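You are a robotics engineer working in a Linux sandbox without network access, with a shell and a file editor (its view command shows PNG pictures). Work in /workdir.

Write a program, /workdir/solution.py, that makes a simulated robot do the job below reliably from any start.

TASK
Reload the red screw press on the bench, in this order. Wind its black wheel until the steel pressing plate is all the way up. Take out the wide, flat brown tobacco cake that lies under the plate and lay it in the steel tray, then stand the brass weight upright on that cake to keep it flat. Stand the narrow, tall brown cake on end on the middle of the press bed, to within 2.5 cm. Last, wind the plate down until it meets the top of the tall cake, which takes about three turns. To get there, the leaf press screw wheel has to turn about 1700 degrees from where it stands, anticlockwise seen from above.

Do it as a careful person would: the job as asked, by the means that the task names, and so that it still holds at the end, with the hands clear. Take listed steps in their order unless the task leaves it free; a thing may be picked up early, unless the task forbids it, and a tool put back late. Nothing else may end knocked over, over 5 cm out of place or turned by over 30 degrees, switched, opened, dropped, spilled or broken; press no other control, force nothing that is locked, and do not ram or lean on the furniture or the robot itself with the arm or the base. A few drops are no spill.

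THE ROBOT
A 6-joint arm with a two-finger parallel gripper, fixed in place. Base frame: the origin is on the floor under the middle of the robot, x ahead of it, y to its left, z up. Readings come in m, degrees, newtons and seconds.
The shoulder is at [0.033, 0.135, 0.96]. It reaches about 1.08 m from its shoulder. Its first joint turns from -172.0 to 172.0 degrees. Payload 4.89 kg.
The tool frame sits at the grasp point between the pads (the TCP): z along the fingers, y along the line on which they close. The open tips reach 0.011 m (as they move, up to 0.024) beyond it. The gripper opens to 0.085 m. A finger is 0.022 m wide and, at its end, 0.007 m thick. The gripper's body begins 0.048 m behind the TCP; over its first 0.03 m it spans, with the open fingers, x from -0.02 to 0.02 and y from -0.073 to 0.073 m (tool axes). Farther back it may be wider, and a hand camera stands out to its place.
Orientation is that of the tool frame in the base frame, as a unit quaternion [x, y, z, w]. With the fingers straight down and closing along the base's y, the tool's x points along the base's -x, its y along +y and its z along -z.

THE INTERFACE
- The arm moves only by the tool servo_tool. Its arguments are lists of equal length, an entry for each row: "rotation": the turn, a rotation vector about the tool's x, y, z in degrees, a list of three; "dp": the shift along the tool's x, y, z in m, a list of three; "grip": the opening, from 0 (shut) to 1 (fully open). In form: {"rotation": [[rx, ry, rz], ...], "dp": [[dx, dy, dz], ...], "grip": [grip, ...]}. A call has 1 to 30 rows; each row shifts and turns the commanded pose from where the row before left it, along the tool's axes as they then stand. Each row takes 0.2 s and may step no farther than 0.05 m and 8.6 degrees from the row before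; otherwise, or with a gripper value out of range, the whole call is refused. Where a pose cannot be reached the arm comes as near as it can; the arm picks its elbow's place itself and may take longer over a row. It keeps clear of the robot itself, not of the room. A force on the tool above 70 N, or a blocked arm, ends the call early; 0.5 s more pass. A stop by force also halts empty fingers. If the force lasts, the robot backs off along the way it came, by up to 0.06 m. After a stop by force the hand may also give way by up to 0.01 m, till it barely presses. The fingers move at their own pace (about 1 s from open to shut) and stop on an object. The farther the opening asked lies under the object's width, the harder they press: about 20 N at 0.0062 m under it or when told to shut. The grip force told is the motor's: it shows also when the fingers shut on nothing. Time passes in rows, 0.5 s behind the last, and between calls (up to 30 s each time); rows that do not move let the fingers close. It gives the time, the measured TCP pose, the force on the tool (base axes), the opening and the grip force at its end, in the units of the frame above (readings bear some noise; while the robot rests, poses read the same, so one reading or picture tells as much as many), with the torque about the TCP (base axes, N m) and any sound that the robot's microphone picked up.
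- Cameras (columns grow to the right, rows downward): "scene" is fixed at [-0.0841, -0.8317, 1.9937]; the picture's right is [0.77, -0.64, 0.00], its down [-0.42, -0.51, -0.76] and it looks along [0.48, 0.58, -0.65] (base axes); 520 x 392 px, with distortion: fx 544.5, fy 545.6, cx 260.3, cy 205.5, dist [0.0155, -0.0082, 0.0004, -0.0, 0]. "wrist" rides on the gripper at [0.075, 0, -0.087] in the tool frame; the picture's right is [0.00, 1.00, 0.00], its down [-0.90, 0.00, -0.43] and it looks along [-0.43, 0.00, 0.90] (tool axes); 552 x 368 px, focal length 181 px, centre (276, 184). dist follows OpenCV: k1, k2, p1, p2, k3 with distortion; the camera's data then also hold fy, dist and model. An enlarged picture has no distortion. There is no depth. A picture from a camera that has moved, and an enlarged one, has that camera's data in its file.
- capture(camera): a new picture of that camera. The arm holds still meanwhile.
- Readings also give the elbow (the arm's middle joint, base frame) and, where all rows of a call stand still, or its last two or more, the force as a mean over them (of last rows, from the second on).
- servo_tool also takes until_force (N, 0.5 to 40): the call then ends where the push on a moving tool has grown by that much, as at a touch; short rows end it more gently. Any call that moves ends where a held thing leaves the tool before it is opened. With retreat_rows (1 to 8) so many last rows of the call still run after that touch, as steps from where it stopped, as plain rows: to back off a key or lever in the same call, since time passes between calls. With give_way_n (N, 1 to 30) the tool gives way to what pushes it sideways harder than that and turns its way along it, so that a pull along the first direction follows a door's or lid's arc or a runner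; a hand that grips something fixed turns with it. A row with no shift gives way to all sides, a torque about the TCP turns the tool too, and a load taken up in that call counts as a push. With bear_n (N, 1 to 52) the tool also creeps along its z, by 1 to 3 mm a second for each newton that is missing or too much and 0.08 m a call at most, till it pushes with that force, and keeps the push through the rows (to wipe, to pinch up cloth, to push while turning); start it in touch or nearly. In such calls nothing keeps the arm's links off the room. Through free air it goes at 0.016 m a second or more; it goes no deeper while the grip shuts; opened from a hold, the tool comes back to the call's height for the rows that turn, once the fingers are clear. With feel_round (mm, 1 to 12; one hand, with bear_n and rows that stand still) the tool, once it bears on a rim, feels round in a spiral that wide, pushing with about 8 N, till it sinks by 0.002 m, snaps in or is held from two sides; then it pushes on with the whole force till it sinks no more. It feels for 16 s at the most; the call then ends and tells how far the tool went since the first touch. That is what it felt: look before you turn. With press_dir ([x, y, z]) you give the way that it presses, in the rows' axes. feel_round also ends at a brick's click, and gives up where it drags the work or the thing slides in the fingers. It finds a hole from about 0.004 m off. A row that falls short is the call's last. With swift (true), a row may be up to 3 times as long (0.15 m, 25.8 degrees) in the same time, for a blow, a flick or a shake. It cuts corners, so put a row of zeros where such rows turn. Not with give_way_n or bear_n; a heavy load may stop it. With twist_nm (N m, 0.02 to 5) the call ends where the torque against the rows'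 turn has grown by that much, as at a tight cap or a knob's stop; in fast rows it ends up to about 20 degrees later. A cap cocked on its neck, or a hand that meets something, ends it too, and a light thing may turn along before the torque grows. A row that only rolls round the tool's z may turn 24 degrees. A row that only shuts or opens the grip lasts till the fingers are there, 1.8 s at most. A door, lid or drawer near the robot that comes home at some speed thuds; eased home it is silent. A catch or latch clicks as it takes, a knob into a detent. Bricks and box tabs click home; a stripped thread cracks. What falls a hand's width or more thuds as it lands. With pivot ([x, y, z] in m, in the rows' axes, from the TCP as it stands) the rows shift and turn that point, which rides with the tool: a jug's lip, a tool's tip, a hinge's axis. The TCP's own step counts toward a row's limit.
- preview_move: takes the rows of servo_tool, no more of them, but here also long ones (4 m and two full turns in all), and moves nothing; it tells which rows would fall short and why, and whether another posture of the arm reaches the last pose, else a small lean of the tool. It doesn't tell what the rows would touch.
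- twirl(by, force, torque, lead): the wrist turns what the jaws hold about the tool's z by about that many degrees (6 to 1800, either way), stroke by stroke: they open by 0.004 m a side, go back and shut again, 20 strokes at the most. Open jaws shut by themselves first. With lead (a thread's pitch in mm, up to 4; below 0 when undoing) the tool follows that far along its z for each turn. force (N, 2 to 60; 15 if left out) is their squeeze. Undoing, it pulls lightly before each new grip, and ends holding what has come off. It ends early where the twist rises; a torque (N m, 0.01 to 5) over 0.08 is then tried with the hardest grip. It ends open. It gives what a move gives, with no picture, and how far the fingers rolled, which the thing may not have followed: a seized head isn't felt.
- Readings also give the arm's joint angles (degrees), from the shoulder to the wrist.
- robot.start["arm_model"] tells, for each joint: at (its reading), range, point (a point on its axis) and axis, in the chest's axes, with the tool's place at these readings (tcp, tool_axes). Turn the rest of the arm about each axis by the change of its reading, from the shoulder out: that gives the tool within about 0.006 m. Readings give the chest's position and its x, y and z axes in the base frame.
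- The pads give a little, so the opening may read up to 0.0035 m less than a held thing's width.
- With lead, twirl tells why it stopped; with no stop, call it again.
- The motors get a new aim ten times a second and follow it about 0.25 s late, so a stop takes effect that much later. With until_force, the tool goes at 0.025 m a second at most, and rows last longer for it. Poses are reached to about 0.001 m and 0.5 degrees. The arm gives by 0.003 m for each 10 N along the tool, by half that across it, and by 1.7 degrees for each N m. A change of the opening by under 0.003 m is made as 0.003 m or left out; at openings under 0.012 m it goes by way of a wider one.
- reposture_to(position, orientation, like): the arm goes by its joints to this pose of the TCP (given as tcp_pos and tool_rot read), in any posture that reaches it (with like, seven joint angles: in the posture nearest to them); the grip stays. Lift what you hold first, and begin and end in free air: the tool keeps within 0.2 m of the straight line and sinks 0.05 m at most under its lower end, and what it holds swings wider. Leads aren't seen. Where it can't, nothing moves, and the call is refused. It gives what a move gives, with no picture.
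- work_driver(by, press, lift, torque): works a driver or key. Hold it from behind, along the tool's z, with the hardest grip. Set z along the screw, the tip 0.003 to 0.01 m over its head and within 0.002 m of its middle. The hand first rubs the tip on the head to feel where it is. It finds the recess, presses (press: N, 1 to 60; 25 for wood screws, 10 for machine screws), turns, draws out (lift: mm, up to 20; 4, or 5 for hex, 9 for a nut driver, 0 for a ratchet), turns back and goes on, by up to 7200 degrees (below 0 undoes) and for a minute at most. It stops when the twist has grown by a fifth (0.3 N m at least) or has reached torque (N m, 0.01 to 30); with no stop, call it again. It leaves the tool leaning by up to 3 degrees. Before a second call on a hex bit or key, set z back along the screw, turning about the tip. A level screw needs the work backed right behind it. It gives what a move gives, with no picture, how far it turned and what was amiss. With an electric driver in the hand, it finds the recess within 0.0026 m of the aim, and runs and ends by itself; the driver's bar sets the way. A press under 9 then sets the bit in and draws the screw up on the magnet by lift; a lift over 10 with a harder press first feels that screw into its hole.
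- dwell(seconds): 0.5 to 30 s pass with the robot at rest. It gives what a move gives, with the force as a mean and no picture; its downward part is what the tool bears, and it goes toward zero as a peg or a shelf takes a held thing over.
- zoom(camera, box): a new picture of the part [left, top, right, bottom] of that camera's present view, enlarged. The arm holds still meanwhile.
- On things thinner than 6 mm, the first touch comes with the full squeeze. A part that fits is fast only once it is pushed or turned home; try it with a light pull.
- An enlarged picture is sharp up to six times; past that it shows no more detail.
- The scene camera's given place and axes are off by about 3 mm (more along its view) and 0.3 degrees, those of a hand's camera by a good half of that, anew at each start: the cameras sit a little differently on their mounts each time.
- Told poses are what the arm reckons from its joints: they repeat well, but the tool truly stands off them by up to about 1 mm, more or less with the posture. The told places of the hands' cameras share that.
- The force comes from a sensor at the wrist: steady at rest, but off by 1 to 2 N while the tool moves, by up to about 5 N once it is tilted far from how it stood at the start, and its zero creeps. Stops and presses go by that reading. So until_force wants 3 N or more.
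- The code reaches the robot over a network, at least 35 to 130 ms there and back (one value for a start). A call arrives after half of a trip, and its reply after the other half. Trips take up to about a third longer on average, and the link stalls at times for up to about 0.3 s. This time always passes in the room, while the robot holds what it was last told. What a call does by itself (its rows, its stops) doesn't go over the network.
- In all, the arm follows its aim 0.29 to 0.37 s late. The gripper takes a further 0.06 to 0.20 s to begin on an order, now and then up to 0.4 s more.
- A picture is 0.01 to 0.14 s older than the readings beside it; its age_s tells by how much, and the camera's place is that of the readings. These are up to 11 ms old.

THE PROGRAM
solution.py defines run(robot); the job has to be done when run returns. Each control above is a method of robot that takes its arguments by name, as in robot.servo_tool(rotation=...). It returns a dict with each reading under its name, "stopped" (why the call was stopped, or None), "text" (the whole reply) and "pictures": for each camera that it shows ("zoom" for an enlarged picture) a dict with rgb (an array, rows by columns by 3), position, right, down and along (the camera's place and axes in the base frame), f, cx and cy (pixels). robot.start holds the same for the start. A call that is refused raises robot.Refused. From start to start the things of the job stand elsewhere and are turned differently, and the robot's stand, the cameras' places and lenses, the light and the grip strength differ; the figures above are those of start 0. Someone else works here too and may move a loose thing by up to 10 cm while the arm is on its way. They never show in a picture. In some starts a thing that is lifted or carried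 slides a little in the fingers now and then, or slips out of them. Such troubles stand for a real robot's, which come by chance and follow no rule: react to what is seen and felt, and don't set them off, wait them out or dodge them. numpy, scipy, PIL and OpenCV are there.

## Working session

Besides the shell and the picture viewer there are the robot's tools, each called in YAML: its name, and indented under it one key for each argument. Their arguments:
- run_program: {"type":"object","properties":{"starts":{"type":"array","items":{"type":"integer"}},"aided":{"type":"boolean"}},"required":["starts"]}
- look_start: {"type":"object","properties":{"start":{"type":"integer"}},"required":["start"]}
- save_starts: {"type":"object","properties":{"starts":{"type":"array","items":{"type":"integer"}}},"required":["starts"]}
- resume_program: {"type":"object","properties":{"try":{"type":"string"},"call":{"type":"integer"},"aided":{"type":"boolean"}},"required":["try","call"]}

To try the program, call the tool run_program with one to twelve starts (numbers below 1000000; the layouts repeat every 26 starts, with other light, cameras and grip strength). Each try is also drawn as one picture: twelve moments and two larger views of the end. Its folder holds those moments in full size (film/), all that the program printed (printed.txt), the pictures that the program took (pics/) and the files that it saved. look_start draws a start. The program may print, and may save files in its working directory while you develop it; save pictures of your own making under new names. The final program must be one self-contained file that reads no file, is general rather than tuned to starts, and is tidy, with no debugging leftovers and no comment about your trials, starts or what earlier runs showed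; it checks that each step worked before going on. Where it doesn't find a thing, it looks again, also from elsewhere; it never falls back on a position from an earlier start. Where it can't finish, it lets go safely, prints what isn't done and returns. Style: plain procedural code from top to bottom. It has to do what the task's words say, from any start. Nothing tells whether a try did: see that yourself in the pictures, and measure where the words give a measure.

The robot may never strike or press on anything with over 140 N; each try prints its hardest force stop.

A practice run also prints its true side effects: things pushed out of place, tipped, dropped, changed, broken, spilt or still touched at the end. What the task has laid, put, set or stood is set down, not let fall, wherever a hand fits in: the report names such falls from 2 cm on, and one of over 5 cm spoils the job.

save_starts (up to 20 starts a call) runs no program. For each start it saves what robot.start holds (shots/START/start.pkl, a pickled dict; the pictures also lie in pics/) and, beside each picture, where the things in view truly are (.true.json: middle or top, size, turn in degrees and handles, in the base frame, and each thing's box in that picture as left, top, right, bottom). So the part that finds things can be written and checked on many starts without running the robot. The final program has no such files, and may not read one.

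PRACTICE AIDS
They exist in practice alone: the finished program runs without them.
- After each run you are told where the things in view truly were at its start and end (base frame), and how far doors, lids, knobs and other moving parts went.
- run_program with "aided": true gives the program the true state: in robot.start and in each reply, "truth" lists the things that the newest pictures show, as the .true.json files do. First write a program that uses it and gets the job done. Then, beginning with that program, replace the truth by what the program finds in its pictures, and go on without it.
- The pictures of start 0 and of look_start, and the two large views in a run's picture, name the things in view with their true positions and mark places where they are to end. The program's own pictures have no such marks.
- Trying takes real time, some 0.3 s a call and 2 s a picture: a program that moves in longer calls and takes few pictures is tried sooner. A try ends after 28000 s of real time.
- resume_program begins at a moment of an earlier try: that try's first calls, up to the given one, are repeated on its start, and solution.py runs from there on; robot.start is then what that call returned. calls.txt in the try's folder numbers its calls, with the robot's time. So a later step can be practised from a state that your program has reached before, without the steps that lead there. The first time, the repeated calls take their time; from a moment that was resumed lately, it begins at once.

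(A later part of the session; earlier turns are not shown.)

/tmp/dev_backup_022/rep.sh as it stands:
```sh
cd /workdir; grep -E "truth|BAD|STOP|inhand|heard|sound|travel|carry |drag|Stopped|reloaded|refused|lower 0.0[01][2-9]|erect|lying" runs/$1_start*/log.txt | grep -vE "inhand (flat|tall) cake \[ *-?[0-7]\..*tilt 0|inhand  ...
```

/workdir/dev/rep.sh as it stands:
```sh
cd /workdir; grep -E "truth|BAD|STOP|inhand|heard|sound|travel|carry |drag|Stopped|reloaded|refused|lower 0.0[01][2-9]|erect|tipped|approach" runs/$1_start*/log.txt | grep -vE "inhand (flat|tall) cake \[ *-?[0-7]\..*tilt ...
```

run_program:
  starts: [34,60,48,53,65,66,67,69,70,71,75,77]
  aided: true

```text
start 34: the program ran to its end; ended at 291 s after 164 calls; force stops 0; side effects: none; picture: runs/027_start34/film.png
truly, at the start (base frame, m): leaf press screw wheel middle [0.282, -0.789, 1.119], turned to 1700.0 degrees (shut 0.0, open 2240.0); parts tray top [0.01, -0.75, 0.824], turned 90.0 degrees; test weight middle [0.15, -0.55, 0.851], turned 0.0 degrees; pressed tobacco cake middle [0.3, -0.56, 0.842], turned 0.0 degrees; leaf press bed top [0.28, -0.78, 0.85], turned 180.0 degrees
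truly, at the end (base frame, m): leaf press screw wheel middle [0.271, -0.778, 1.119], turned to 1094.7 degrees (shut 0.0, open 2240.0); pressed tobacco cake middle [0.011, -0.734, 0.836], turned 7.0 degrees; parts tray top [0.01, -0.75, 0.824], turned 90.0 degrees; test weight middle [0.013, -0.734, 0.879], turned -35.0 degrees; parts tray middle [0.01, -0.75, 0.835], turned 90.0 degrees; gloves drawer middle [0.2, -0.645, 0.701], slid to 0.0 (shut 0.0, open 0.348); leaf press platen middle [0.28, -0.78, 0.912], slid to 0.0274 (shut 0.0, open 0.056); leaf conditioner door middle [-0.321, -0.589, 0.993], turned to 0.0 degrees (shut 0.0, open 110.0)
truly, parts that move: leaf press screw wheel turns from 0 (shut) to 2240 (open) degrees: 1700 at the start, -0 to 1700 on the way, 1094.7 at the end; leaf press needle turns from 0 (shut) to 180 (open) degrees: -0 at the start, -0 to -0 on the way, -0 at the end; leaf press platen slides from 0 (shut) to 56 (open) mm: 42.5 at the start, 0 to 42.5 on the way, 27.4 at the end; gloves drawer slides from 0 (shut) to 348 (open) mm: 0 at the start, 0 to 0 on the way, 0 at the end; leaf conditioner door turns from 0 (shut) to 110 (open) degrees: 0 at the start, 0 to 0 on the way, 0 at the end; tags drawer slides from 0 (shut) to 348 (open) mm: 0 at the start, 0 to 0 on the way, 0 at the end
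The press is reloaded. t 290.2 calls 163

start 60: the program ran to its end; ended at 280 s after 151 calls; force stops 0; side effects: none; picture: runs/027_start60/film.png
truly, at the start (base frame, m): leaf press screw wheel middle [0.282, -0.789, 1.119], turned to 1700.0 degrees (shut 0.0, open 2240.0); parts tray top [0.01, -0.75, 0.824], turned 90.0 degrees; test weight middle [0.15, -0.55, 0.851], turned 0.0 degrees; pressed tobacco cake middle [0.3, -0.56, 0.842], turned 0.0 degrees; leaf conditioner door middle [-0.321, -0.589, 0.993], turned to 0.0 degrees (shut 0.0, open 110.0)
truly, at the end (base frame, m): leaf press screw wheel middle [0.271, -0.778, 1.119], turned to 1094.6 degrees (shut 0.0, open 2240.0); pressed tobacco cake middle [0.011, -0.733, 0.836], turned 5.0 degrees; parts tray top [0.01, -0.75, 0.824], turned 90.0 degrees; test weight middle [0.011, -0.732, 0.879], turned -29.0 degrees; parts tray middle [0.01, -0.75, 0.835], turned 90.0 degrees; gloves drawer middle [0.2, -0.645, 0.701], slid to 0.0 (shut 0.0, open 0.348); leaf press platen middle [0.28, -0.78, 0.912], slid to 0.0274 (shut 0.0, open 0.056); leaf conditioner door middle [-0.321, -0.589, 0.993], turned to 0.0 degrees (shut 0.0, open 110.0)
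truly, parts that move: leaf press screw wheel turns from 0 (shut) to 2240 (open) degrees: 1700 at the start, -0 to 1700 on the way, 1094.6 at the end; leaf conditioner door turns from 0 (shut) to 110 (open) degrees: 0 at the start, 0 to 0 on the way, 0 at the end; leaf press needle turns from 0 (shut) to 180 (open) degrees: -0 at the start, -0 to -0 on the way, -0 at the end; leaf press platen slides from 0 (shut) to 56 (open) mm: 42.5 at the start, 0 to 42.5 on the way, 27.4 at the end; gloves drawer slides from 0 (shut) to 348 (open) mm: 0 at the start, 0 to 0 on the way, 0 at the end; tags drawer slides from 0 (shut) to 348 (open) mm: 0 at the start, 0 to 0 on the way, 0 at the end
The press is reloaded. t 279.8 calls 147

start 48: the program ran to its end; ended at 406 s after 194 calls; force stops 0; side effects: none; picture: runs/027_start48/film.png
truly, at the start (base frame, m): leaf press screw wheel middle [0.686, -0.288, 1.119], turned to 1700.0 degrees (shut 0.0, open 2240.0); pressed tobacco cake middle [0.679, -0.283, 0.862], turned 45.0 degrees; parts tray top [0.467, -0.453, 0.824], turned 135.0 degrees; test weight middle [0.424, -0.212, 0.851], turned 45.0 degrees; pressed tobacco cake middle [0.537, -0.113, 0.842], turned 45.0 degrees; leaf press bed top [0.679, -0.283, 0.85], turned -135.0 degrees
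truly, at the end (base frame, m): leaf press screw wheel middle [0.671, -0.288, 1.119], turned to 1094.7 degrees (shut 0.0, open 2240.0); pressed tobacco cake middle [0.452, -0.441, 0.836], turned 53.0 degrees; parts tray top [0.467, -0.453, 0.824], turned 135.0 degrees; test weight middle [0.451, -0.44, 0.879], turned -7.0 degrees; pressed tobacco cake middle [0.678, -0.286, 0.872], turned -12.0 degrees; leaf press bed top [0.679, -0.283, 0.85], turned -135.0 degrees; parts tray middle [0.467, -0.453, 0.835], turned 135.0 degrees; gloves drawer middle [0.527, -0.244, 0.701], slid to 0.0 (shut 0.0, open 0.348); leaf press platen middle [0.679, -0.283, 0.912], slid to 0.0274 (shut 0.0, open 0.056); leaf conditioner door middle [0.119, -0.573, 0.993], turned to 0.0 degrees (shut 0.0, open 110.0)
truly, parts that move: leaf press screw wheel turns from 0 (shut) to 2240 (open) degrees: 1700 at the start, -0 to 1700.1 on the way, 1094.7 at the end; leaf press needle turns from 0 (shut) to 180 (open) degrees: -0 at the start, -0 to -0 on the way, -0 at the end; leaf press platen slides from 0 (shut) to 56 (open) mm: 42.5 at the start, 0 to 42.5 on the way, 27.4 at the end; gloves drawer slides from 0 (shut) to 348 (open) mm: 0 at the start, 0 to 0 on the way, 0 at the end; leaf conditioner door turns from 0 (shut) to 110 (open) degrees: 0 at the start, 0 to 0 on the way, 0 at the end; tags drawer slides from 0 (shut) to 348 (open) mm: 0 at the start, 0 to 0 on the way, 0 at the end
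The press is reloaded. t 405.3 calls 194

start 53: the program ran to its end; ended at 353 s after 192 calls; force stops 0; side effects: none; picture: runs/027_start53/film.png
truly, at the start (base frame, m): leaf press screw wheel middle [0.839, 0.232, 1.119], turned to 1700.0 degrees (shut 0.0, open 2240.0); parts tray top [0.8, -0.04, 0.824], turned -180.0 degrees; test weight middle [0.6, 0.1, 0.851], turned 90.0 degrees; pressed tobacco cake middle [0.61, 0.25, 0.842], turned 90.0 degrees
truly, at the end (base frame, m): leaf press screw wheel middle [0.828, 0.221, 1.119], turned to 1094.4 degrees (shut 0.0, open 2240.0); pressed tobacco cake middle [0.783, -0.043, 0.836], turned 94.0 degrees; parts tray top [0.8, -0.04, 0.824], turned -180.0 degrees; test weight middle [0.783, -0.046, 0.879], turned 52.0 degrees; parts tray middle [0.8, -0.04, 0.835], turned -180.0 degrees; gloves drawer middle [0.695, 0.15, 0.701], slid to 0.0 (shut 0.0, open 0.348); leaf press platen middle [0.83, 0.23, 0.912], slid to 0.0274 (shut 0.0, open 0.056); leaf conditioner door middle [0.64, -0.371, 0.993], turned to 0.0 degrees (shut 0.0, open 110.0)
truly, parts that move: leaf press screw wheel turns from 0 (shut) to 2240 (open) degrees: 1700 at the start, -0 to 1701.7 on the way, 1094.4 at the end; leaf press needle turns from 0 (shut) to 180 (open) degrees: -0 at the start, -0 to -0 on the way, -0 at the end; leaf press platen slides from 0 (shut) to 56 (open) mm: 42.5 at the start, 0 to 42.5 on the way, 27.4 at the end; gloves drawer slides from 0 (shut) to 348 (open) mm: 0 at the start, 0 to 0 on the way, 0 at the end; leaf conditioner door turns from 0 (shut) to 110 (open) degrees: 0 at the start, 0 to 0 on the way, 0 at the end; tags drawer slides from 0 (shut) to 348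 (open) mm: 0 at the start, 0 to 0 on the way, 0 at the end
The press is reloaded. t 352.7 calls 192

start 65: the program ran to its end; ended at 282 s after 148 calls; force stops 0; side effects: none; picture: runs/027_start65/film.png
truly, at the start (base frame, m): leaf press screw wheel middle [0.686, -0.359, 1.119], turned to 1700.0 degrees (shut 0.0, open 2240.0); parts tray top [0.467, -0.523, 0.824], turned 135.0 degrees; test weight middle [0.424, -0.283, 0.851], turned 45.0 degrees; pressed tobacco cake middle [0.537, -0.184, 0.842], turned 45.0 degrees; leaf conditioner door middle [0.119, -0.644, 0.993], turned to 0.0 degrees (shut 0.0, open 110.0)
truly, at the end (base frame, m): leaf press screw wheel middle [0.671, -0.358, 1.119], turned to 1094.3 degrees (shut 0.0, open 2240.0); pressed tobacco cake middle [0.452, -0.511, 0.836], turned 31.0 degrees; parts tray top [0.467, -0.523, 0.824], turned 135.0 degrees; test weight middle [0.45, -0.51, 0.879], turned -3.0 degrees; parts tray middle [0.467, -0.523, 0.835], turned 135.0 degrees; gloves drawer middle [0.527, -0.315, 0.701], slid to 0.0 (shut 0.0, open 0.348); leaf press platen middle [0.679, -0.354, 0.912], slid to 0.0274 (shut 0.0, open 0.056); leaf conditioner door middle [0.119, -0.644, 0.993], turned to 0.0 degrees (shut 0.0, open 110.0)
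truly, parts that move: leaf press screw wheel turns from 0 (shut) to 2240 (open) degrees: 1700 at the start, -0 to 1701.2 on the way, 1094.3 at the end; leaf conditioner door turns from 0 (shut) to 110 (open) degrees: 0 at the start, 0 to 0 on the way, 0 at the end; leaf press needle turns from 0 (shut) to 180 (open) degrees: -0 at the start, -0 to -0 on the way, -0 at the end; leaf press platen slides from 0 (shut) to 56 (open) mm: 42.5 at the start, 0 to 42.5 on the way, 27.4 at the end; gloves drawer slides from 0 (shut) to 348 (open) mm: 0 at the start, 0 to 0 on the way, 0 at the end; tags drawer slides from 0 (shut) to 348 (open) mm: 0 at the start, 0 to 0 on the way, 0 at the end
The press is reloaded. t 281.3 calls 148

start 66: the program ran to its end; ended at 288 s after 162 calls; force stops 0; side effects: none; picture: runs/027_start66/film.png
truly, at the start (base frame, m): leaf press screw wheel middle [0.789, -0.118, 1.119], turned to 1700.0 degrees (shut 0.0, open 2240.0); parts tray top [0.75, -0.39, 0.824], turned -180.0 degrees; test weight middle [0.55, -0.25, 0.851], turned 90.0 degrees; pressed tobacco cake middle [0.56, -0.1, 0.842], turned 90.0 degrees
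truly, at the end (base frame, m): leaf press screw wheel middle [0.778, -0.129, 1.119], turned to 1094.0 degrees (shut 0.0, open 2240.0); pressed tobacco cake middle [0.734, -0.391, 0.836], turned 36.0 degrees; parts tray top [0.75, -0.39, 0.824], turned -180.0 degrees; test weight middle [0.733, -0.393, 0.879], turned 87.0 degrees; parts tray middle [0.75, -0.39, 0.835], turned -180.0 degrees; leaf press platen middle [0.78, -0.12, 0.912], slid to 0.0273 (shut 0.0, open 0.056); gloves drawer middle [0.645, -0.2, 0.701], slid to 0.0 (shut 0.0, open 0.348); leaf conditioner door middle [0.59, -0.721, 0.993], turned to 0.0 degrees (shut 0.0, open 110.0)
truly, parts that move: leaf press screw wheel turns from 0 (shut) to 2240 (open) degrees: 1700 at the start, -0 to 1700 on the way, 1094 at the end; leaf press needle turns from 0 (shut) to 180 (open) degrees: -0 at the start, -0 to -0 on the way, -0 at the end; leaf press platen slides from 0 (shut) to 56 (open) mm: 42.5 at the start, 0 to 42.5 on the way, 27.3 at the end; gloves drawer slides from 0 (shut) to 348 (open) mm: 0 at the start, 0 to 0 on the way, 0 at the end; leaf conditioner door turns from 0 (shut) to 110 (open) degrees: 0 at the start, 0 to 0 on the way, 0 at the end; tags drawer slides from 0 (shut) to 348 (open) mm: 0 at the start, 0 to 0 on the way, 0 at the end
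The press is reloaded. t 287.4 calls 162

start 67: the program ran to its end; ended at 318 s after 168 calls; force stops 0; side effects: none; picture: runs/027_start67/film.png
truly, at the start (base frame, m): leaf press screw wheel middle [0.394, 0.651, 1.119], turned to 1700.0 degrees (shut 0.0, open 2240.0); pressed tobacco cake middle [0.389, 0.643, 0.862], turned 135.0 degrees; parts tray top [0.559, 0.431, 0.824], turned -135.0 degrees; test weight middle [0.318, 0.389, 0.851], turned 135.0 degrees; pressed tobacco cake middle [0.219, 0.502, 0.842], turned 135.0 degrees; leaf press bed top [0.389, 0.643, 0.85], turned -45.0 degrees
truly, at the end (base frame, m): leaf press screw wheel middle [0.394, 0.635, 1.119], turned to 1094.5 degrees (shut 0.0, open 2240.0); pressed tobacco cake middle [0.547, 0.416, 0.836], turned 141.0 degrees; parts tray top [0.559, 0.431, 0.824], turned -135.0 degrees; test weight middle [0.549, 0.413, 0.879], turned 86.0 degrees; pressed tobacco cake middle [0.39, 0.643, 0.872], turned 99.0 degrees; leaf press bed top [0.389, 0.643, 0.85], turned -45.0 degrees; parts tray middle [0.559, 0.431, 0.835], turned -135.0 degrees; gloves drawer middle [0.35, 0.491, 0.701], slid to 0.0 (shut 0.0, open 0.348); leaf press platen middle [0.389, 0.643, 0.912], slid to 0.0274 (shut 0.0, open 0.056); leaf conditioner door middle [0.679, 0.083, 0.993], turned to 0.0 degrees (shut 0.0, open 110.0)
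truly, parts that move: leaf press screw wheel turns from 0 (shut) to 2240 (open) degrees: 1700 at the start, -0 to 1700.7 on the way, 1094.5 at the end; leaf press needle turns from 0 (shut) to 180 (open) degrees: -0 at the start, -0 to -0 on the way, -0 at the end; leaf press platen slides from 0 (shut) to 56 (open) mm: 42.5 at the start, 0 to 42.5 on the way, 27.4 at the end; gloves drawer slides from 0 (shut) to 348 (open) mm: 0 at the start, 0 to 0 on the way, 0 at the end; leaf conditioner door turns from 0 (shut) to 110 (open) degrees: 0 at the start, 0 to 0 on the way, 0 at the end; tags drawer slides from 0 (shut) to 348 (open) mm: 0 at the start, 0 to 0 on the way, 0 at the end
The press is reloaded. t 317.1 calls 168

start 69: the program ran to its end; ended at 272 s after 151 calls; force stops 0; side effects: none; picture: runs/027_start69/film.png
truly, at the start (base frame, m): leaf press screw wheel middle [0.43, 0.686, 1.119], turned to 1700.0 degrees (shut 0.0, open 2240.0); parts tray top [0.594, 0.467, 0.824], turned -135.0 degrees; test weight middle [0.354, 0.424, 0.851], turned 135.0 degrees; pressed tobacco cake middle [0.255, 0.537, 0.842], turned 135.0 degrees
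truly, at the end (base frame, m): leaf press screw wheel middle [0.429, 0.671, 1.119], turned to 1094.4 degrees (shut 0.0, open 2240.0); pressed tobacco cake middle [0.581, 0.453, 0.836], turned 143.0 degrees; parts tray top [0.594, 0.467, 0.824], turned -135.0 degrees; test weight middle [0.578, 0.453, 0.879], turned 105.0 degrees; parts tray middle [0.594, 0.467, 0.835], turned -135.0 degrees; gloves drawer middle [0.385, 0.527, 0.701], slid to 0.0 (shut 0.0, open 0.348); leaf press platen middle [0.424, 0.679, 0.912], slid to 0.0274 (shut 0.0, open 0.056); leaf conditioner door middle [0.715, 0.119, 0.993], turned to 0.0 degrees (shut 0.0, open 110.0)
truly, parts that move: leaf press screw wheel turns from 0 (shut) to 2240 (open) degrees: 1700 at the start, -0 to 1700.2 on the way, 1094.4 at the end; leaf press needle turns from 0 (shut) to 180 (open) degrees: -0 at the start, -0 to -0 on the way, -0 at the end; leaf press platen slides from 0 (shut) to 56 (open) mm: 42.5 at the start, 0 to 42.5 on the way, 27.4 at the end; gloves drawer slides from 0 (shut) to 348 (open) mm: 0 at the start, 0 to 0 on the way, 0 at the end; leaf conditioner door turns from 0 (shut) to 110 (open) degrees: 0 at the start, 0 to 0 on the way, 0 at the end; tags drawer slides from 0 (shut) to 348 (open) mm: 0 at the start, 0 to 0 on the way, 0 at the end
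The press is reloaded. t 272.2 calls 151

start 70: the program ran to its end; ended at 49 s after 28 calls; force stops 0; side effects: none; picture: runs/027_start70/film.png
truly, at the start (base frame, m): leaf press screw wheel middle [0.839, 0.232, 1.119], turned to 1700.0 degrees (shut 0.0, open 2240.0); pressed tobacco cake middle [0.83, 0.23, 0.862], turned 90.0 degrees; parts tray top [0.8, -0.04, 0.824], turned -180.0 degrees; test weight middle [0.6, 0.1, 0.851], turned 90.0 degrees; pressed tobacco cake middle [0.61, 0.25, 0.842], turned 90.0 degrees; leaf press bed top [0.83, 0.23, 0.85], turned -90.0 degrees
truly, at the end (base frame, m): leaf press screw wheel middle [0.822, 0.234, 1.119], turned to 1556.3 degrees (shut 0.0, open 2240.0); pressed tobacco cake middle [0.83, 0.23, 0.862], turned 90.0 degrees; parts tray top [0.8, -0.04, 0.824], turned -180.0 degrees; test weight middle [0.6, 0.1, 0.851], turned 90.0 degrees; pressed tobacco cake middle [0.61, 0.25, 0.842], turned 90.0 degrees; leaf press bed top [0.83, 0.23, 0.85], turned -90.0 degrees; leaf press needle middle [0.786, 0.158, 1.042], turned to -0.0 degrees (shut 0.0, open 180.0); leaf press platen middle [0.83, 0.23, 0.901], slid to 0.0389 (shut 0.0, open 0.056); gloves drawer middle [0.695, 0.15, 0.701], slid to 0.0 (shut 0.0, open 0.348); tied leaf stack middle [0.59, 0.47, 0.832], turned -96.0 degrees; parts tray middle [0.8, -0.04, 0.835], turned -180.0 degrees
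truly, parts that move: leaf press screw wheel turns from 0 (shut) to 2240 (open) degrees: 1700 at the start, 1555.4 to 1700 on the way, 1556.3 at the end; leaf press needle turns from 0 (shut) to 180 (open) degrees: -0 at the start, -0 to -0 on the way, -0 at the end; leaf press platen slides from 0 (shut) to 56 (open) mm: 42.5 at the start, 38.9 to 42.5 on the way, 38.9 at the end; gloves drawer slides from 0 (shut) to 348 (open) mm: 0 at the start, 0 to 0 on the way, 0 at the end
Stopped: the plate stands 36 mm from where it should stop. Not done: wind the plate up, lay the flat cake in the tray, stand the weight on it, stand the tall cake on the bed, wind the plate down, check the tray. t 47.3 calls 27

start 71: the program ran to its end; ended at 410 s after 229 calls; force stops 0; side effects: none; picture: runs/027_start71/film.png
truly, at the start (base frame, m): leaf press screw wheel middle [0.324, 0.722, 1.119], turned to 1700.0 degrees (shut 0.0, open 2240.0); parts tray top [0.488, 0.502, 0.824], turned -135.0 degrees; test weight middle [0.247, 0.46, 0.851], turned 135.0 degrees; pressed tobacco cake middle [0.148, 0.573, 0.842], turned 135.0 degrees
truly, at the end (base frame, m): leaf press screw wheel middle [0.323, 0.706, 1.119], turned to 1094.8 degrees (shut 0.0, open 2240.0); pressed tobacco cake middle [0.473, 0.488, 0.836], turned 59.0 degrees; test weight middle [0.471, 0.49, 0.879], turned 85.0 degrees; parts tray middle [0.488, 0.502, 0.835], turned -135.0 degrees; leaf conditioner door middle [0.609, 0.154, 0.993], turned to 0.0 degrees (shut 0.0, open 110.0); gloves drawer middle [0.279, 0.562, 0.701], slid to 0.0 (shut 0.0, open 0.348); leaf press platen middle [0.318, 0.714, 0.912], slid to 0.0274 (shut 0.0, open 0.056)
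truly, parts that move: leaf press screw wheel turns from 0 (shut) to 2240 (open) degrees: 1700 at the start, 0 to 1700 on the way, 1094.8 at the end; leaf press needle turns from 0 (shut) to 180 (open) degrees: -0 at the start, -0 to -0 on the way, -0 at the end; leaf conditioner door turns from 0 (shut) to 110 (open) degrees: 0 at the start, 0 to 0 on the way, 0 at the end; leaf press platen slides from 0 (shut) to 56 (open) mm: 42.5 at the start, 0 to 42.5 on the way, 27.4 at the end; gloves drawer slides from 0 (shut) to 348 (open) mm: 0 at the start, 0 to 0 on the way, 0 at the end; tags drawer slides from 0 (shut) to 348 (open) mm: 0 at the start, 0 to 0 on the way, 0 at the end
The press is reloaded. t 409.2 calls 229

start 75: the program ran to its end; ended at 557 s after 307 calls; force stops 0; side effects: none; picture: runs/027_start75/film.png
truly, at the start (base frame, m): leaf press screw wheel middle [0.282, -0.789, 1.119], turned to 1700.0 degrees (shut 0.0, open 2240.0); parts tray top [0.01, -0.75, 0.824], turned 90.0 degrees; test weight middle [0.15, -0.55, 0.851], turned 0.0 degrees; pressed tobacco cake middle [0.3, -0.56, 0.842], turned 0.0 degrees
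truly, at the end (base frame, m): leaf press screw wheel middle [0.271, -0.78, 1.119], turned to -0.0 degrees (shut 0.0, open 2240.0); pressed tobacco cake middle [0.009, -0.733, 0.836], turned -1.0 degrees; parts tray top [0.01, -0.75, 0.824], turned 90.0 degrees; test weight middle [0.096, -0.529, 0.851], turned 11.0 degrees; pressed tobacco cake middle [0.3, -0.56, 0.842], turned 0.0 degrees; leaf press bed top [0.28, -0.78, 0.85], turned 180.0 degrees; gloves drawer middle [0.2, -0.645, 0.701], slid to 0.0 (shut 0.0, open 0.348); parts tray middle [0.01, -0.75, 0.835], turned 90.0 degrees; leaf press platen middle [0.28, -0.78, 0.94], slid to 0.0 (shut 0.0, open 0.056); tied leaf stack middle [0.52, -0.54, 0.832], turned 174.0 degrees
truly, parts that move: leaf press screw wheel turns from 0 (shut) to 2240 (open) degrees: 1700 at the start, -0 to 1700 on the way, -0 at the end; leaf press needle turns from 0 (shut) to 180 (open) degrees: -0 at the start, -0 to -0 on the way, -0 at the end; leaf press platen slides from 0 (shut) to 56 (open) mm: 42.5 at the start, 0 to 42.5 on the way, 0 at the end; gloves drawer slides from 0 (shut) to 348 (open) mm: 0 at the start, 0 to 0 on the way, 0 at the end; leaf conditioner door turns from 0 (shut) to 110 (open) degrees: 0 at the start, 0 to 0 on the way, 0 at the end; tags drawer slides from 0 (shut) to 348 (open) mm: 0 at the start, 0 to 0 on the way, 0 at the end
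Stopped: the weight could not be stood on the flat cake. Not done: stand the weight on it, stand the tall cake on the bed, wind the plate down, check the tray. t 555.3 calls 305

start 77: the program ran to its end; ended at 285 s after 157 calls; force stops 0; side effects: none; picture: runs/027_start77/film.png
truly, at the start (base frame, m): leaf press screw wheel middle [0.324, 0.722, 1.119], turned to 1700.0 degrees (shut 0.0, open 2240.0); parts tray top [0.488, 0.502, 0.824], turned -135.0 degrees; test weight middle [0.247, 0.46, 0.851], turned 135.0 degrees; pressed tobacco cake middle [0.148, 0.573, 0.842], turned 135.0 degrees
truly, at the end (base frame, m): leaf press screw wheel middle [0.323, 0.706, 1.119], turned to 1094.7 degrees (shut 0.0, open 2240.0); pressed tobacco cake middle [0.475, 0.491, 0.836], turned 137.0 degrees; parts tray top [0.488, 0.502, 0.824], turned -135.0 degrees; test weight middle [0.474, 0.492, 0.879], turned 93.0 degrees; parts tray middle [0.488, 0.502, 0.835], turned -135.0 degrees; leaf conditioner door middle [0.609, 0.154, 0.993], turned to 0.0 degrees (shut 0.0, open 110.0); gloves drawer middle [0.279, 0.562, 0.701], slid to 0.0 (shut 0.0, open 0.348); leaf press platen middle [0.318, 0.714, 0.912], slid to 0.0274 (shut 0.0, open 0.056)
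truly, parts that move: leaf press screw wheel turns from 0 (shut) to 2240 (open) degrees: 1700 at the start, -0 to 1700 on the way, 1094.7 at the end; leaf press needle turns from 0 (shut) to 180 (open) degrees: -0 at the start, -0 to -0 on the way, -0 at the end; leaf conditioner door turns from 0 (shut) to 110 (open) degrees: 0 at the start, 0 to 0 on the way, 0 at the end; leaf press platen slides from 0 (shut) to 56 (open) mm: 42.5 at the start, 0 to 42.5 on the way, 27.4 at the end; gloves drawer slides from 0 (shut) to 348 (open) mm: 0 at the start, 0 to 0 on the way, 0 at the end; tags drawer slides from 0 (shut) to 348 (open) mm: 0 at the start, 0 to 0 on the way, 0 at the end
The press is reloaded. t 284.6 calls 157
```

```bash
cd /workdir; sed -i 's/erect|lying/erect|tipped|approach/' dev/rep.sh; sh dev/rep.sh 027
```

```text
start34/ [7.4] reposture refused 0.46 0
start34/ truth flat cake [-0.0556  0.0001  0.862 ] -> [-0.0546  0.0031  0.862 ] tilt 0 yaw 20.0 tcp [-0.0631  0.0029  0.8762]
start34/ truth weight [-0.2268 -0.1339  0.851 ] -> [-0.2071 -0.0838  0.851 ] tilt 0 yaw -2.0 tcp [-0.2716 -0.1392  0.8865]
start34/ truth weight [-0.2071 -0.0838  0.851 ] -> [-0.2071 -0.0808  0.851 ] tilt 0 yaw -1.0 tcp [-0.2147 -0.0832  0.8511]
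start34/ truth tall cake [-0.2177  0.0161  0.842 ] -> [-0.2187  0.0201  0.842 ] tilt 0 yaw 1.0 tcp [-0.2257  0.0167  0.8488]
start34/ truth tall cake [-0.0586  0.001   0.872 ] -> [-0.0596  0.004   0.872 ] tilt 0 yaw -8.0 tcp [-0.0672  0.0011  0.8742]
start34/ The press is reloaded.
start48/ [147.7] travel [-0.2854 -0.1823  0.9235] room 0.0135 enough 0.0144 2
start48/ call 79 servo_tool STOP stopped in row 5: the held thing left the tool [-0.7, -2.1, 0.3]
start48/ inhand weight [-31.7851  -0.0961  37.5638] tilt 0 at [-0.2278 -0.1269  0.851 ] gap 0.0245 t 161.8
start48/ [161.8] carry 0.0245 [ 0.9973 -1.9762  0.3   ] stopped in row 5: the held thing left the tool
start48/ [167.3] travel [-0.33 -0.06  1.  ] room 0.0132 enough 0.0141 2
start48/ truth weight [-0.2278 -0.1269  0.851 ] -> [-0.2179 -0.141   0.851 ] tilt 0 yaw 43.0 tcp [-0.2936 -0.1109  0.9467]
start48/ truth weight [-0.2179 -0.141   0.851 ] -> [-0.2008 -0.165   0.851 ] tilt 0 yaw 43.0 tcp None
start48/ truth weight [-0.2008 -0.165   0.851 ] -> [-0.1973 -0.17    0.851 ] tilt 0 yaw 43.0 tcp [-0.2827 -0.1835  0.938 ]
start48/ [175.5]   tipped weight [-0.196 -0.171  0.851] tilt 1 az -159 [0.08 1.  ] [(0.8, 1), (0.8, 1), (0.8, 1), (0.8, 1), (0.79, 0)] true tilt 0 err [ 0.8 -1.3 -0.2]
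start48/ [205.2]   tipped weight [-0.196 -0.172  0.851] tilt 1 az -136 [0.97 1.  ] [(1.47, 2), (1.48, 1), (1.47, 2), (1.47, 1), (1.47, 1)] true tilt 0 err [ 1.  -1.7 -0. ]
start48/ call 102 servo_tool STOP stopped in row 5: the held thing left the tool [0.0, 0.0, -2.8]
start48/ inhand weight [-33.5162  -0.6133  35.3487] tilt 0 at [-0.1965 -0.1707  0.851 ] gap 0.0273 t 235.7
start48/ [235.7] carry 0.0273 [ 0.   0.  -2.8] stopped in row 5: the held thing left the tool
start48/ [249.9]   tipped weight [-0.196 -0.173  0.851] tilt 1 az -133 [1. 1.] [(1.44, 11), (1.45, 1), (1.45, 1), (1.44, 6), (1.46, 1)] true tilt 0 err [ 0.9 -1.1 -0.1]
start48/ inhand tall cake [-5.874  -1.0369 11.3627] tilt 1 at [-0.06   0.001  0.886] gap 0.0372 t 318.7
start48/ [321.9] lower 0.0054 True [-0.3496 -1.062  -1.4   ] 0.0372
start48/ [323.3] lower 0.0054 True [-0.2786 -1.1324 -1.3   ] 0.0372
start48/ [341.6] lower 0.0020 True [-0.1346 -1.839  -1.8   ] 0.0375
start48/ The press is reloaded.
start53/ truth flat cake [ 0.0006 -0.0003  0.862 ] -> [ 0.0017 -0.0033  0.862 ] tilt 0 yaw 89.0 tcp [-0.0084 -0.0026  0.8709]
start53/ truth flat cake [-0.0564  0.0004  0.862 ] -> [-0.0564 -0.0026  0.862 ] tilt 0 yaw 107.0 tcp [-0.0639 -0.0014  0.8757]
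start53/ truth weight [-0.2286 -0.1317  0.851 ] -> [-0.2817 -0.117   0.851 ] tilt 0 yaw 88.0 tcp [-0.2722 -0.1406  0.8866]
start53/ call 92 servo_tool STOP stopped in row 6: the held thing left the tool [1.6, -2.3, 1.3]
start53/ inhand weight [-41.5487  -0.0307  28.6574] tilt 0 at [-0.2856 -0.123   0.851 ] gap 0.0 t 172.6
start53/ [172.6] carry 0.0 [ 1.6139 -2.2903  1.3   ] stopped in row 6: the held thing left the tool
start53/ [190.3]   tipped weight [-0.286 -0.125  0.851] tilt 1 az 38 [0.92 1.   1.  ] [(2.06, 1), (2.07, 1), (2.06, 1), (2.06, 1), (2.06, 2)] true tilt 0 err [ 1. -2. -0.]
start53/ inhand tall cake [-11.3512   0.032   13.5492] tilt 2 at [-0.0604 -0.0006  0.881 ] gap 0.0372 t 271.2
start53/ The press is reloaded.
start60/ [3.9] reposture refused 0.46 0
start60/ [3.9] reposture refused 0.46 15
start60/ [3.9] reposture refused 0.46 -15
start60/ [3.9] reposture refused 0.52 0
start60/ The press is reloaded.
start65/ truth flat cake [0.0012 0.0031 0.862 ] -> [0.0012 0.0003 0.862 ] tilt 0 yaw 43.0 tcp [-0.0079  0.0003  0.8705]
start65/ truth flat cake [-0.0575  0.0009  0.862 ] -> [-0.0561 -0.0019  0.862 ] tilt 0 yaw 59.0 tcp [-0.0627 -0.0034  0.8767]
start65/ inhand weight [4.3489 0.243  3.4825] tilt 1 at [-0.1574 -0.2312  0.899 ] gap 0.0417 t 163.2
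start65/ truth tall cake [-0.2195  0.0225  0.842 ] -> [-0.2181  0.0196  0.843 ] tilt 0 yaw 43.0 tcp [-0.2247  0.0172  0.8488]
start65/ truth tall cake [-0.0596  0.0002  0.872 ] -> [-0.0575 -0.0019  0.872 ] tilt 0 yaw 32.0 tcp [-0.0668 -0.0045  0.8739]
start65/ The press is reloaded.
start66/ The press is reloaded.
start67/ [19.1]   seen flat cake [-0.238  0.262  0.82 ] [ 0.95  0.59 -0.12  0.26] err [-236.   261.3  -30. ] BAD
start67/ truth tall cake [-0.2206  0.0235  0.842 ] -> [-0.2185  0.0214  0.842 ] tilt 0 yaw 134.0 tcp [-0.2236  0.0189  0.8488]
start67/ The press is reloaded.
start69/ inhand weight [5.6092 0.2067 5.6191] tilt 0 at [-0.1559 -0.2307  0.9   ] gap 0.0415 t 153.0
start69/ The press is reloaded.
start70/ call 16 servo_tool STOP stopped in row 7: the held thing left the tool [2.7, -3.7, 0.6]
start70/ Stopped: the plate stands 36 mm from where it should stop. Not done: wind the plate up, lay the flat cake in the tray, stand the weight on it, stand the tall cake on the bed, wind the plate down, check the
start71/ call 77 servo_tool STOP stopped in row 10: the held thing left the tool [-0.2, 1.3, -0.4]
start71/ inhand flat cake [-29.4882 -22.4967  59.5799] tilt 0 at [-0.1218  0.003   0.832 ] gap 0.032 t 144.3
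start71/ [144.3] carry 0.032 [ 0.7778  1.0607 -0.4   ] stopped in row 10: the held thing left the tool
start71/ [162.5]   tipped flat cake [-0.122  0.004  0.836] tilt 10 az 16 [1.  1.  0.7] [(1.83, 10), (1.78, 175), (1.83, 10), (1.78, 176), (1.82, 169)] true tilt 0 err [-0.6  0.7  4.4]
start71/ truth flat cake [-0.1218  0.003   0.832 ] -> [-0.1628 -0.0324  0.832 ] tilt 0 yaw 159.0 tcp [-0.163  -0.0086  0.8853]
start71/ truth flat cake [-0.1628 -0.0324  0.832 ] -> [-0.1692 -0.0387  0.832 ] tilt 0 yaw 159.0 tcp [-0.1913 -0.0182  0.9249]
start71/ inhand flat cake [-5.8021 -0.91   20.2999] tilt 1 at [-0.1459 -0.2106  0.874 ] gap 0.0579 t 197.4
start71/ [205.7] lower 0.0065 True [1.0607 0.2121 0.8   ] 0.0579
start71/ [206.9] lower 0.0065 True [1.2021 0.0707 1.1   ] 0.0579
start71/ call 131 servo_tool STOP stopped in row 6: the held thing left the tool [0.8, 2.9, 6.0]
start71/ inhand weight [-41.4915   0.3928  29.2157] tilt 0 at [-0.2293 -0.1399  0.851 ] gap 0.0 t 229.3
start71/ [229.3] carry 0.0 [2.6163 1.4849 6.    ] stopped in row 6: the held thing left the tool
start71/ [250.1]   tipped weight [-0.229 -0.138  0.851] tilt 1 az 36 [1. 1. 1.] [(2.19, 1), (2.2, 1), (2.2, 1), (2.2, 1), (2.2, 1)] true tilt 0 err [ 0.   1.4 -0.2]
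start71/ The press is reloaded.
start75/ [7.9] reposture refused 0.46 0
start75/ inhand flat cake [-9.3878  1.2793 17.2062] tilt 0 at [-0.0517  0.0005  0.862 ] gap 0.0585 t 110.2
start75/ [111.4] lower 0.0050 True [ 0.4022  0.3978 -0.2   ] 0.0585
start75/ truth weight [-0.2295 -0.1316  0.851 ] -> [-0.2577 -0.1664  0.851 ] tilt 0 yaw 6.0 tcp [-0.3055 -0.1433  0.9234]
start75/ truth weight [-0.2577 -0.1664  0.851 ] -> [-0.2748 -0.1863  0.851 ] tilt 0 yaw 7.0 tcp [-0.3054 -0.1433  0.9235]
start75/ truth weight [-0.2748 -0.1863  0.851 ] -> [-0.2677 -0.1813  0.851 ] tilt 0 yaw 11.0 tcp [-0.2842 -0.1491  0.8864]
start75/ [181.4]   tipped weight [-0.268 -0.18   0.855] tilt 19 az -173 [1. 1. 1.] [(2.25, 18), (2.25, 18), (2.26, 19), (2.26, 19), (2.26, 19)] true tilt 0 err [-0.2  1.8  4.5]
start75/ [181.4] erect righting_grasps z [ 0.9455  0.1217 -0.3019] y [ 0.1276 -0.9918  0.    ] 0.042 to [-0.2496 -0.1807  0.8582] [ 0.7963  0.0604 -0.6018]
start75/ [221.0] approach stopped in row 10: the force on the tool changed by as much as was asked; the commanded pose now lies on the row's line, as far along as the tool got [0.7005 0.0961 0.4   ] [14.0978  0.696
start75/ inhand weight [ 3.2636  1.5061 -9.7786] tilt 18 at [-0.2378 -0.1855  0.856 ] gap 0.0417 t 226.5
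start75/ truth weight [-0.2378 -0.1845  0.855 ] -> [-0.2508 -0.1854  0.851 ] tilt 0 yaw 11.0 tcp [-0.2341 -0.1856  0.8459]
start75/ [251.1]   tipped weight [-0.25  -0.183  0.851] tilt 1 az -9 [1. 1. 1.] [(2.18, 1), (2.18, 1), (2.18, 1), (2.18, 1), (2.18, 1)] true tilt 0 err [ 0.9  2.  -0.1]
start75/ [314.0]   tipped weight [-0.25  -0.184  0.851] tilt 1 az -12 [1.   1.   0.99] [(2.19, 1), (2.19, 1), (2.19, 1), (2.19, 1), (2.19, 1)] true tilt 0 err [ 0.8  1.8 -0.2]
start75/ [375.6]   tipped weight [-0.25  -0.184  0.851] tilt 1 az -10 [1. 1. 1.] [(2.17, 1), (2.17, 1), (2.16, 1), (2.17, 1), (2.17, 1)] true tilt 0 err [ 0.9  1.8 -0.1]
start75/ [440.3]   tipped weight [-0.25  -0.184  0.851] tilt 1 az -10 [1. 1. 1.] [(2.21, 1), (2.2, 1), (2.2, 1), (2.21, 1), (2.2, 1)] true tilt 0 err [ 0.9  1.9 -0.1]
start75/ [507.4]   tipped weight [-0.25  -0.184  0.851] tilt 1 az -34 [1. 1. 1.] [(2.17, 1), (2.16, 1), (2.17, 1), (2.17, 1), (2.17, 1)] true tilt 0 err [ 0.9  1.9 -0.1]
start75/ Stopped: the weight could not be stood on the flat cake. Not done: stand the weight on it, stand the tall cake on the bed, wind the plate down, check the tray.
start77/ The press is reloaded.
```

```bash
cd /workdir; cut -c1-200 runs/027_start70/log.txt; echo; sed -n '/STEP stand the weight/,$p' runs/027_start75/log.txt | cut -c1-200 | head -90
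```

```text
[0.0] STEP wind the plate up
[0.0] sightings [(array([0.8482, 0.2078, 0.5784]), np.float64(0.8125)), (array([ 0.8216,  0.2305, -0.7562]), np.float64(0.6484375))]
[11.7] lookout [-0.0154  0.0217 -0.4976] 0.71875
[11.7] press [ 1.1288  1.4796 -0.0943] 0.83
[16.6]   tray [-0.027 -0.273 -0.02 ] 1.00 0.86 True
[16.6]   miss flat cake [-0.004 -0.001  0.85 ]
[16.6]   seen tall cake [-0.221  0.019  0.82 ] [ 1.    1.   -0.08  0.23] err [3.1 0.2 0. ]
[16.6]   seen weight [-0.23  -0.132  0.82 ] [ 1.    1.   -0.48  0.48] err [ 3.9 -1.6  0. ]
[20.1]   plate 0.8814999999999982 err 1.5
[20.1] press [-1.0094  2.5783 -0.3062] 0.82
[22.7]   handle 8.967226969640032 err -1.0
[32.9] turn 80.0 wheel 1610.1 Ft 2.3 Fr 1.8 False 0.0176 35.0
   call 16 servo_tool STOP stopped in row 7: the held thing left the tool; the commanded pose is now the measured one [2.7, -3.7, 0.6]
[34.7] turn 130.2 wheel 1555.4 Ft 1.5 Fr -5.1 True 0.0141 36.3
[35.9] turn 130.2 wheel 1555.6 Ft -0.2 Fr -2.7 True 0.0141 36.1
[36.9] turn 131.8 wheel 1556.5 Ft 7.7 Fr -46.0 False 0.0141 36.9
[37.8] turn 133.2 wheel 1556.4 Ft 12.7 Fr -48.3 False 0.0141 36.5
[43.4] released 1556.3
[47.3]   plate 0.8864999999999976 err 2.9
[47.3] press [-0.1646 -1.0496  0.0257] 0.81
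Stopped: the plate stands 36 mm from where it should stop. Not done: wind the plate up, lay the flat cake in the tray, stand the weight on it, stand the tall cake on the bed, wind the plate down, chec

[152.6] STEP stand the weight on it
[152.6]   miss weight [-0.229 -0.132  0.82 ]
[155.4]   tray [-0.03  -0.269  0.335] 1.00 0.97 True
[155.4]   seen flat cake [-0.047 -0.27   0.824] [ 1.    1.   -0.09  0.23] err [-0.1  3.8  0. ]
[155.4]   seen tall cake [-0.219  0.021  0.82 ] [ 1.    1.   -0.08  0.23] err [-0.7  2.6  0. ]
[155.4]   seen weight [-0.229 -0.13   0.82 ] [ 1.    1.   -0.48  0.47] err [0.8 1.3 0. ]
[155.4] plan weight [-0.2287 -0.1303  0.82  ] heading 9 dip 38 rise 0.000 room 0.0183
      truth weight [-0.2295 -0.1316  0.851 ] -> [-0.2577 -0.1664  0.851 ] tilt 0 yaw 6.0 tcp [-0.3055 -0.1433  0.9234]
      truth weight [-0.2577 -0.1664  0.851 ] -> [-0.2748 -0.1863  0.851 ] tilt 0 yaw 7.0 tcp [-0.3054 -0.1433  0.9235]
[160.8]   miss weight [-0.275 -0.186  0.82 ]
[161.9]   seen weight [-0.275 -0.185  0.82 ] [ 1.    0.68 -0.48  0.46] err [-0.2  0.8  0. ]
[161.9] plan weight [-0.275  -0.1855  0.82  ] heading 4 dip 38 rise 0.000 room 0.0183
[165.6]   seen weight [-0.275 -0.186  0.82 ] [ 1.    0.97 -0.49  0.47] err [-0.3  0.7  0. ]
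      truth weight [-0.2748 -0.1863  0.851 ] -> [-0.2677 -0.1813  0.851 ] tilt 0 yaw 11.0 tcp [-0.2842 -0.1491  0.8864]
[167.4]   seen weight [-0.268 -0.18   0.82 ] [ 1.    0.74 -0.48  0.47] err [-0.4  1.2  0. ]
[181.4]   tipped weight [-0.268 -0.18   0.855] tilt 19 az -173 [1. 1. 1.] [(2.25, 18), (2.25, 18), (2.26, 19), (2.26, 19), (2.26, 19)] true tilt 0 err [-0.2  1.8  4.5]
[181.4] options righting_grasps 33
[181.4] erect righting_grasps z [ 0.9455  0.1217 -0.3019] y [ 0.1276 -0.9918  0.    ] 0.042 to [-0.2496 -0.1807  0.8582] [ 0.7963  0.0604 -0.6018]
[221.0] approach stopped in row 10: the force on the tool changed by as much as was asked; the commanded pose now lies on the row's line, as far along as the tool got [0.7005 0.0961 0.4   ] [14.0978  
[223.1] gap 0.0425 23.7 [-0.6934  1.2038  2.7   ]
      inhand weight [ 3.2636  1.5061 -9.7786] tilt 18 at [-0.2378 -0.1855  0.856 ] gap 0.0417 t 226.5
[227.6] lower -0.0013 True [-0.2011 -0.1989 -4.    ] 0.0417
      truth weight [-0.2378 -0.1845  0.855 ] -> [-0.2508 -0.1854  0.851 ] tilt 0 yaw 11.0 tcp [-0.2341 -0.1856  0.8459]
[251.1]   tipped weight [-0.25  -0.183  0.851] tilt 1 az -9 [1. 1. 1.] [(2.18, 1), (2.18, 1), (2.18, 1), (2.18, 1), (2.18, 1)] true tilt 0 err [ 0.9  2.  -0.1]
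[251.1]   seen weight [-0.25  -0.183  0.82 ] [ 1.    1.   -0.53  0.55] err [1.2 2.  0. ]
[251.1] plan weight [-0.2495 -0.1834  0.82  ] heading 4 dip 38 rise 0.000 room 0.0183
[278.6]   seen weight [-0.25  -0.183  0.82 ] [ 1.    1.   -0.5   0.53] err [0.4 2.  0. ]
[279.9]   seen weight [-0.25  -0.183  0.82 ] [ 1.    1.   -0.5   0.54] err [0.5 2.  0. ]
[283.3] gap 0.0 18.7 [-0.0994  0.1006 -0.9   ]
[286.7]   seen weight [-0.249 -0.183  0.82 ] [ 1.    1.   -0.51  0.54] err [1.4 2.6 0. ]
[286.7] plan weight [-0.2493 -0.1829  0.82  ] heading 4 dip 38 rise 0.000 room 0.0183
[290.7]   seen weight [-0.25  -0.183  0.82 ] [ 1.    1.   -0.52  0.56] err [0.9 2.3 0. ]
[292.0]   seen weight [-0.25  -0.183  0.82 ] [ 1.    1.   -0.51  0.56] err [1.  2.4 0. ]
[295.5] gap 0.0 17.2 [-0.2005 -0.0989 -0.9   ]
[314.0]   tipped weight [-0.25  -0.184  0.851] tilt 1 az -12 [1.   1.   0.99] [(2.19, 1), (2.19, 1), (2.19, 1), (2.19, 1), (2.19, 1)] true tilt 0 err [ 0.8  1.8 -0.2]
[314.0]   seen weight [-0.25  -0.184  0.82 ] [ 1.    1.   -0.51  0.54] err [1.1 1.8 0. ]
[314.0] plan weight [-0.2497 -0.1836  0.82  ] heading 4 dip 38 rise 0.000 room 0.0183
[339.5]   seen weight [-0.25  -0.184  0.82 ] [ 1.    1.   -0.51  0.55] err [0.7 1.9 0. ]
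[340.8]   seen weight [-0.25  -0.184  0.82 ] [ 1.    1.   -0.52  0.55] err [0.8 1.9 0. ]
[344.1] gap 0.0 13.6 [-0.2994  0.1017 -0.9   ]
[347.5]   seen weight [-0.249 -0.183  0.82 ] [ 1.    1.   -0.52  0.56] err [1.4 2.3 0. ]
[347.5] plan weight [-0.2493 -0.1832  0.82  ] heading 4 dip 38 rise 0.000 room 0.0183
[351.6]   seen weight [-0.25  -0.183  0.82 ] [ 1.    1.   -0.52  0.56] err [0.9 2.4 0. ]
[352.9]   seen weight [-0.25  -0.183  0.82 ] [ 1.    1.   -0.51  0.56] err [1.  2.4 0. ]
[356.4] gap 0.0 19.1 [-0.1994  0.1011 -1.    ]
[375.6]   tipped weight [-0.25  -0.184  0.851] tilt 1 az -10 [1. 1. 1.] [(2.17, 1), (2.17, 1), (2.16, 1), (2.17, 1), (2.17, 1)] true tilt 0 err [ 0.9  1.8 -0.1]
[375.6]   seen weight [-0.25  -0.183  0.82 ] [ 1.    1.   -0.52  0.57] err [1. 2. 0.]
[375.6] plan weight [-0.2498 -0.1834  0.82  ] heading 4 dip 38 rise 0.000 room 0.0183
[404.1]   seen weight [-0.25  -0.183  0.82 ] [ 1.    1.   -0.5   0.55] err [0.8 2.2 0. ]
[405.6]   seen weight [-0.25  -0.184  0.82 ] [ 1.    1.   -0.5   0.54] err [0.9 1.9 0. ]
[408.8] gap 0.0 19.4 [-0.2994  0.1017 -1.1   ]
[412.0]   seen weight [-0.249 -0.183  0.82 ] [ 1.    1.   -0.53  0.57] err [1.4 2.1 0. ]
[412.0] plan weight [-0.2493 -0.1833  0.82  ] heading 4 dip 38 rise 0.000 room 0.0183
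[416.2]   seen weight [-0.25  -0.183  0.82 ] [ 1.    1.   -0.52  0.57] err [1.2 2.4 0. ]
[417.6]   seen weight [-0.25  -0.183  0.82 ] [ 1.    1.   -0.5   0.55] err [1.1 2.1 0. ]
[421.2] gap 0.0 17.6 [-0.2978  0.4016 -0.7   ]
[440.3]   tipped weight [-0.25  -0.184  0.851] tilt 1 az -10 [1. 1. 1.] [(2.21, 1), (2.2, 1), (2.2, 1), (2.21, 1), (2.2, 1)] true tilt 0 err [ 0.9  1.9 -0.1]
[440.3]   seen weight [-0.249 -0.184  0.82 ] [ 1.    1.   -0.51  0.55] err [1.3 1.8 0. ]
[440.3] plan weight [-0.2495 -0.1836  0.82  ] heading 4 dip 38 rise 0.000 room 0.0183
[470.1]   seen weight [-0.25  -0.183  0.82 ] [ 1.    1.   -0.5   0.55] err [0.7 2.3 0. ]
[471.4]   seen weight [-0.25  -0.183  0.82 ] [ 1.    1.   -0.5   0.53] err [0.8 2.1 0. ]
[474.9] gap 0.0 19.0 [-0.2     0.0011 -1.1   ]
[478.2]   seen weight [-0.249 -0.183  0.82 ] [ 1.    1.   -0.52  0.57] err [1.4 2.5 0. ]
[478.2] plan weight [-0.2494 -0.1829  0.82  ] heading 4 dip 38 rise 0.000 room 0.0183
[482.6]   seen weight [-0.25  -0.183  0.82 ] [ 1.    1.   -0.52  0.56] err [1.2 2.3 0. ]
[483.9]   seen weight [-0.25  -0.183  0.82 ] [ 1.    1.   -0.51  0.54] err [1.2 2.3 0. ]
[487.4] gap 0.0 18.2 [-0.1972  0.5011 -1.    ]
[507.4]   tipped weight [-0.25  -0.184  0.851] tilt 1 az -34 [1. 1. 1.] [(2.17, 1), (2.16, 1), (2.17, 1), (2.17, 1), (2.17, 1)] true tilt 0 err [ 0.9  1.9 -0.1]
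[507.4]   seen weight [-0.25  -0.183  0.82 ] [ 1.    1.   -0.51  0.55] err [1.2 2.  0. ]
[507.4] plan weight [-0.2496 -0.1835  0.82  ] heading 4 dip 38 rise 0.000 room 0.0183
[535.3]   seen weight [-0.25  -0.183  0.82 ] [ 1.    1.   -0.5   0.54] err [0.9 2.  0. ]
[536.6]   seen weight [-0.25  -0.183  0.82 ] [ 1.    1.   -0.51  0.55] err [0.6 2.1 0. ]
[539.9] gap 0.0 19.3 [-0.1978  0.4011 -1.3   ]
[543.1]   seen weight [-0.249 -0.183  0.82 ] [ 1.    1.   -0.5   0.53] err [1.3 2.  0. ]
[543.1] plan weight [-0.2494 -0.1834  0.82  ] heading 4 dip 38 rise 0.000 room 0.0183
[547.2]   seen weight [-0.25  -0.183  0.82 ] [ 1.    1.   -0.52  0.58] err [1. 2. 0.]
[548.9]   seen weight [-0.25  -0.183  0.82 ] [ 1.    1.   -0.5   0.53] err [0.4 2.1 0. ]
[552.4] gap 0.0 13.3 [ 0.0011  0.2    -0.7   ]
Stopped: the weight could not be stood on the flat cake. Not done: stand the weight on it, stand the tall cake on the bed, wind the plate down, check the tray.
```

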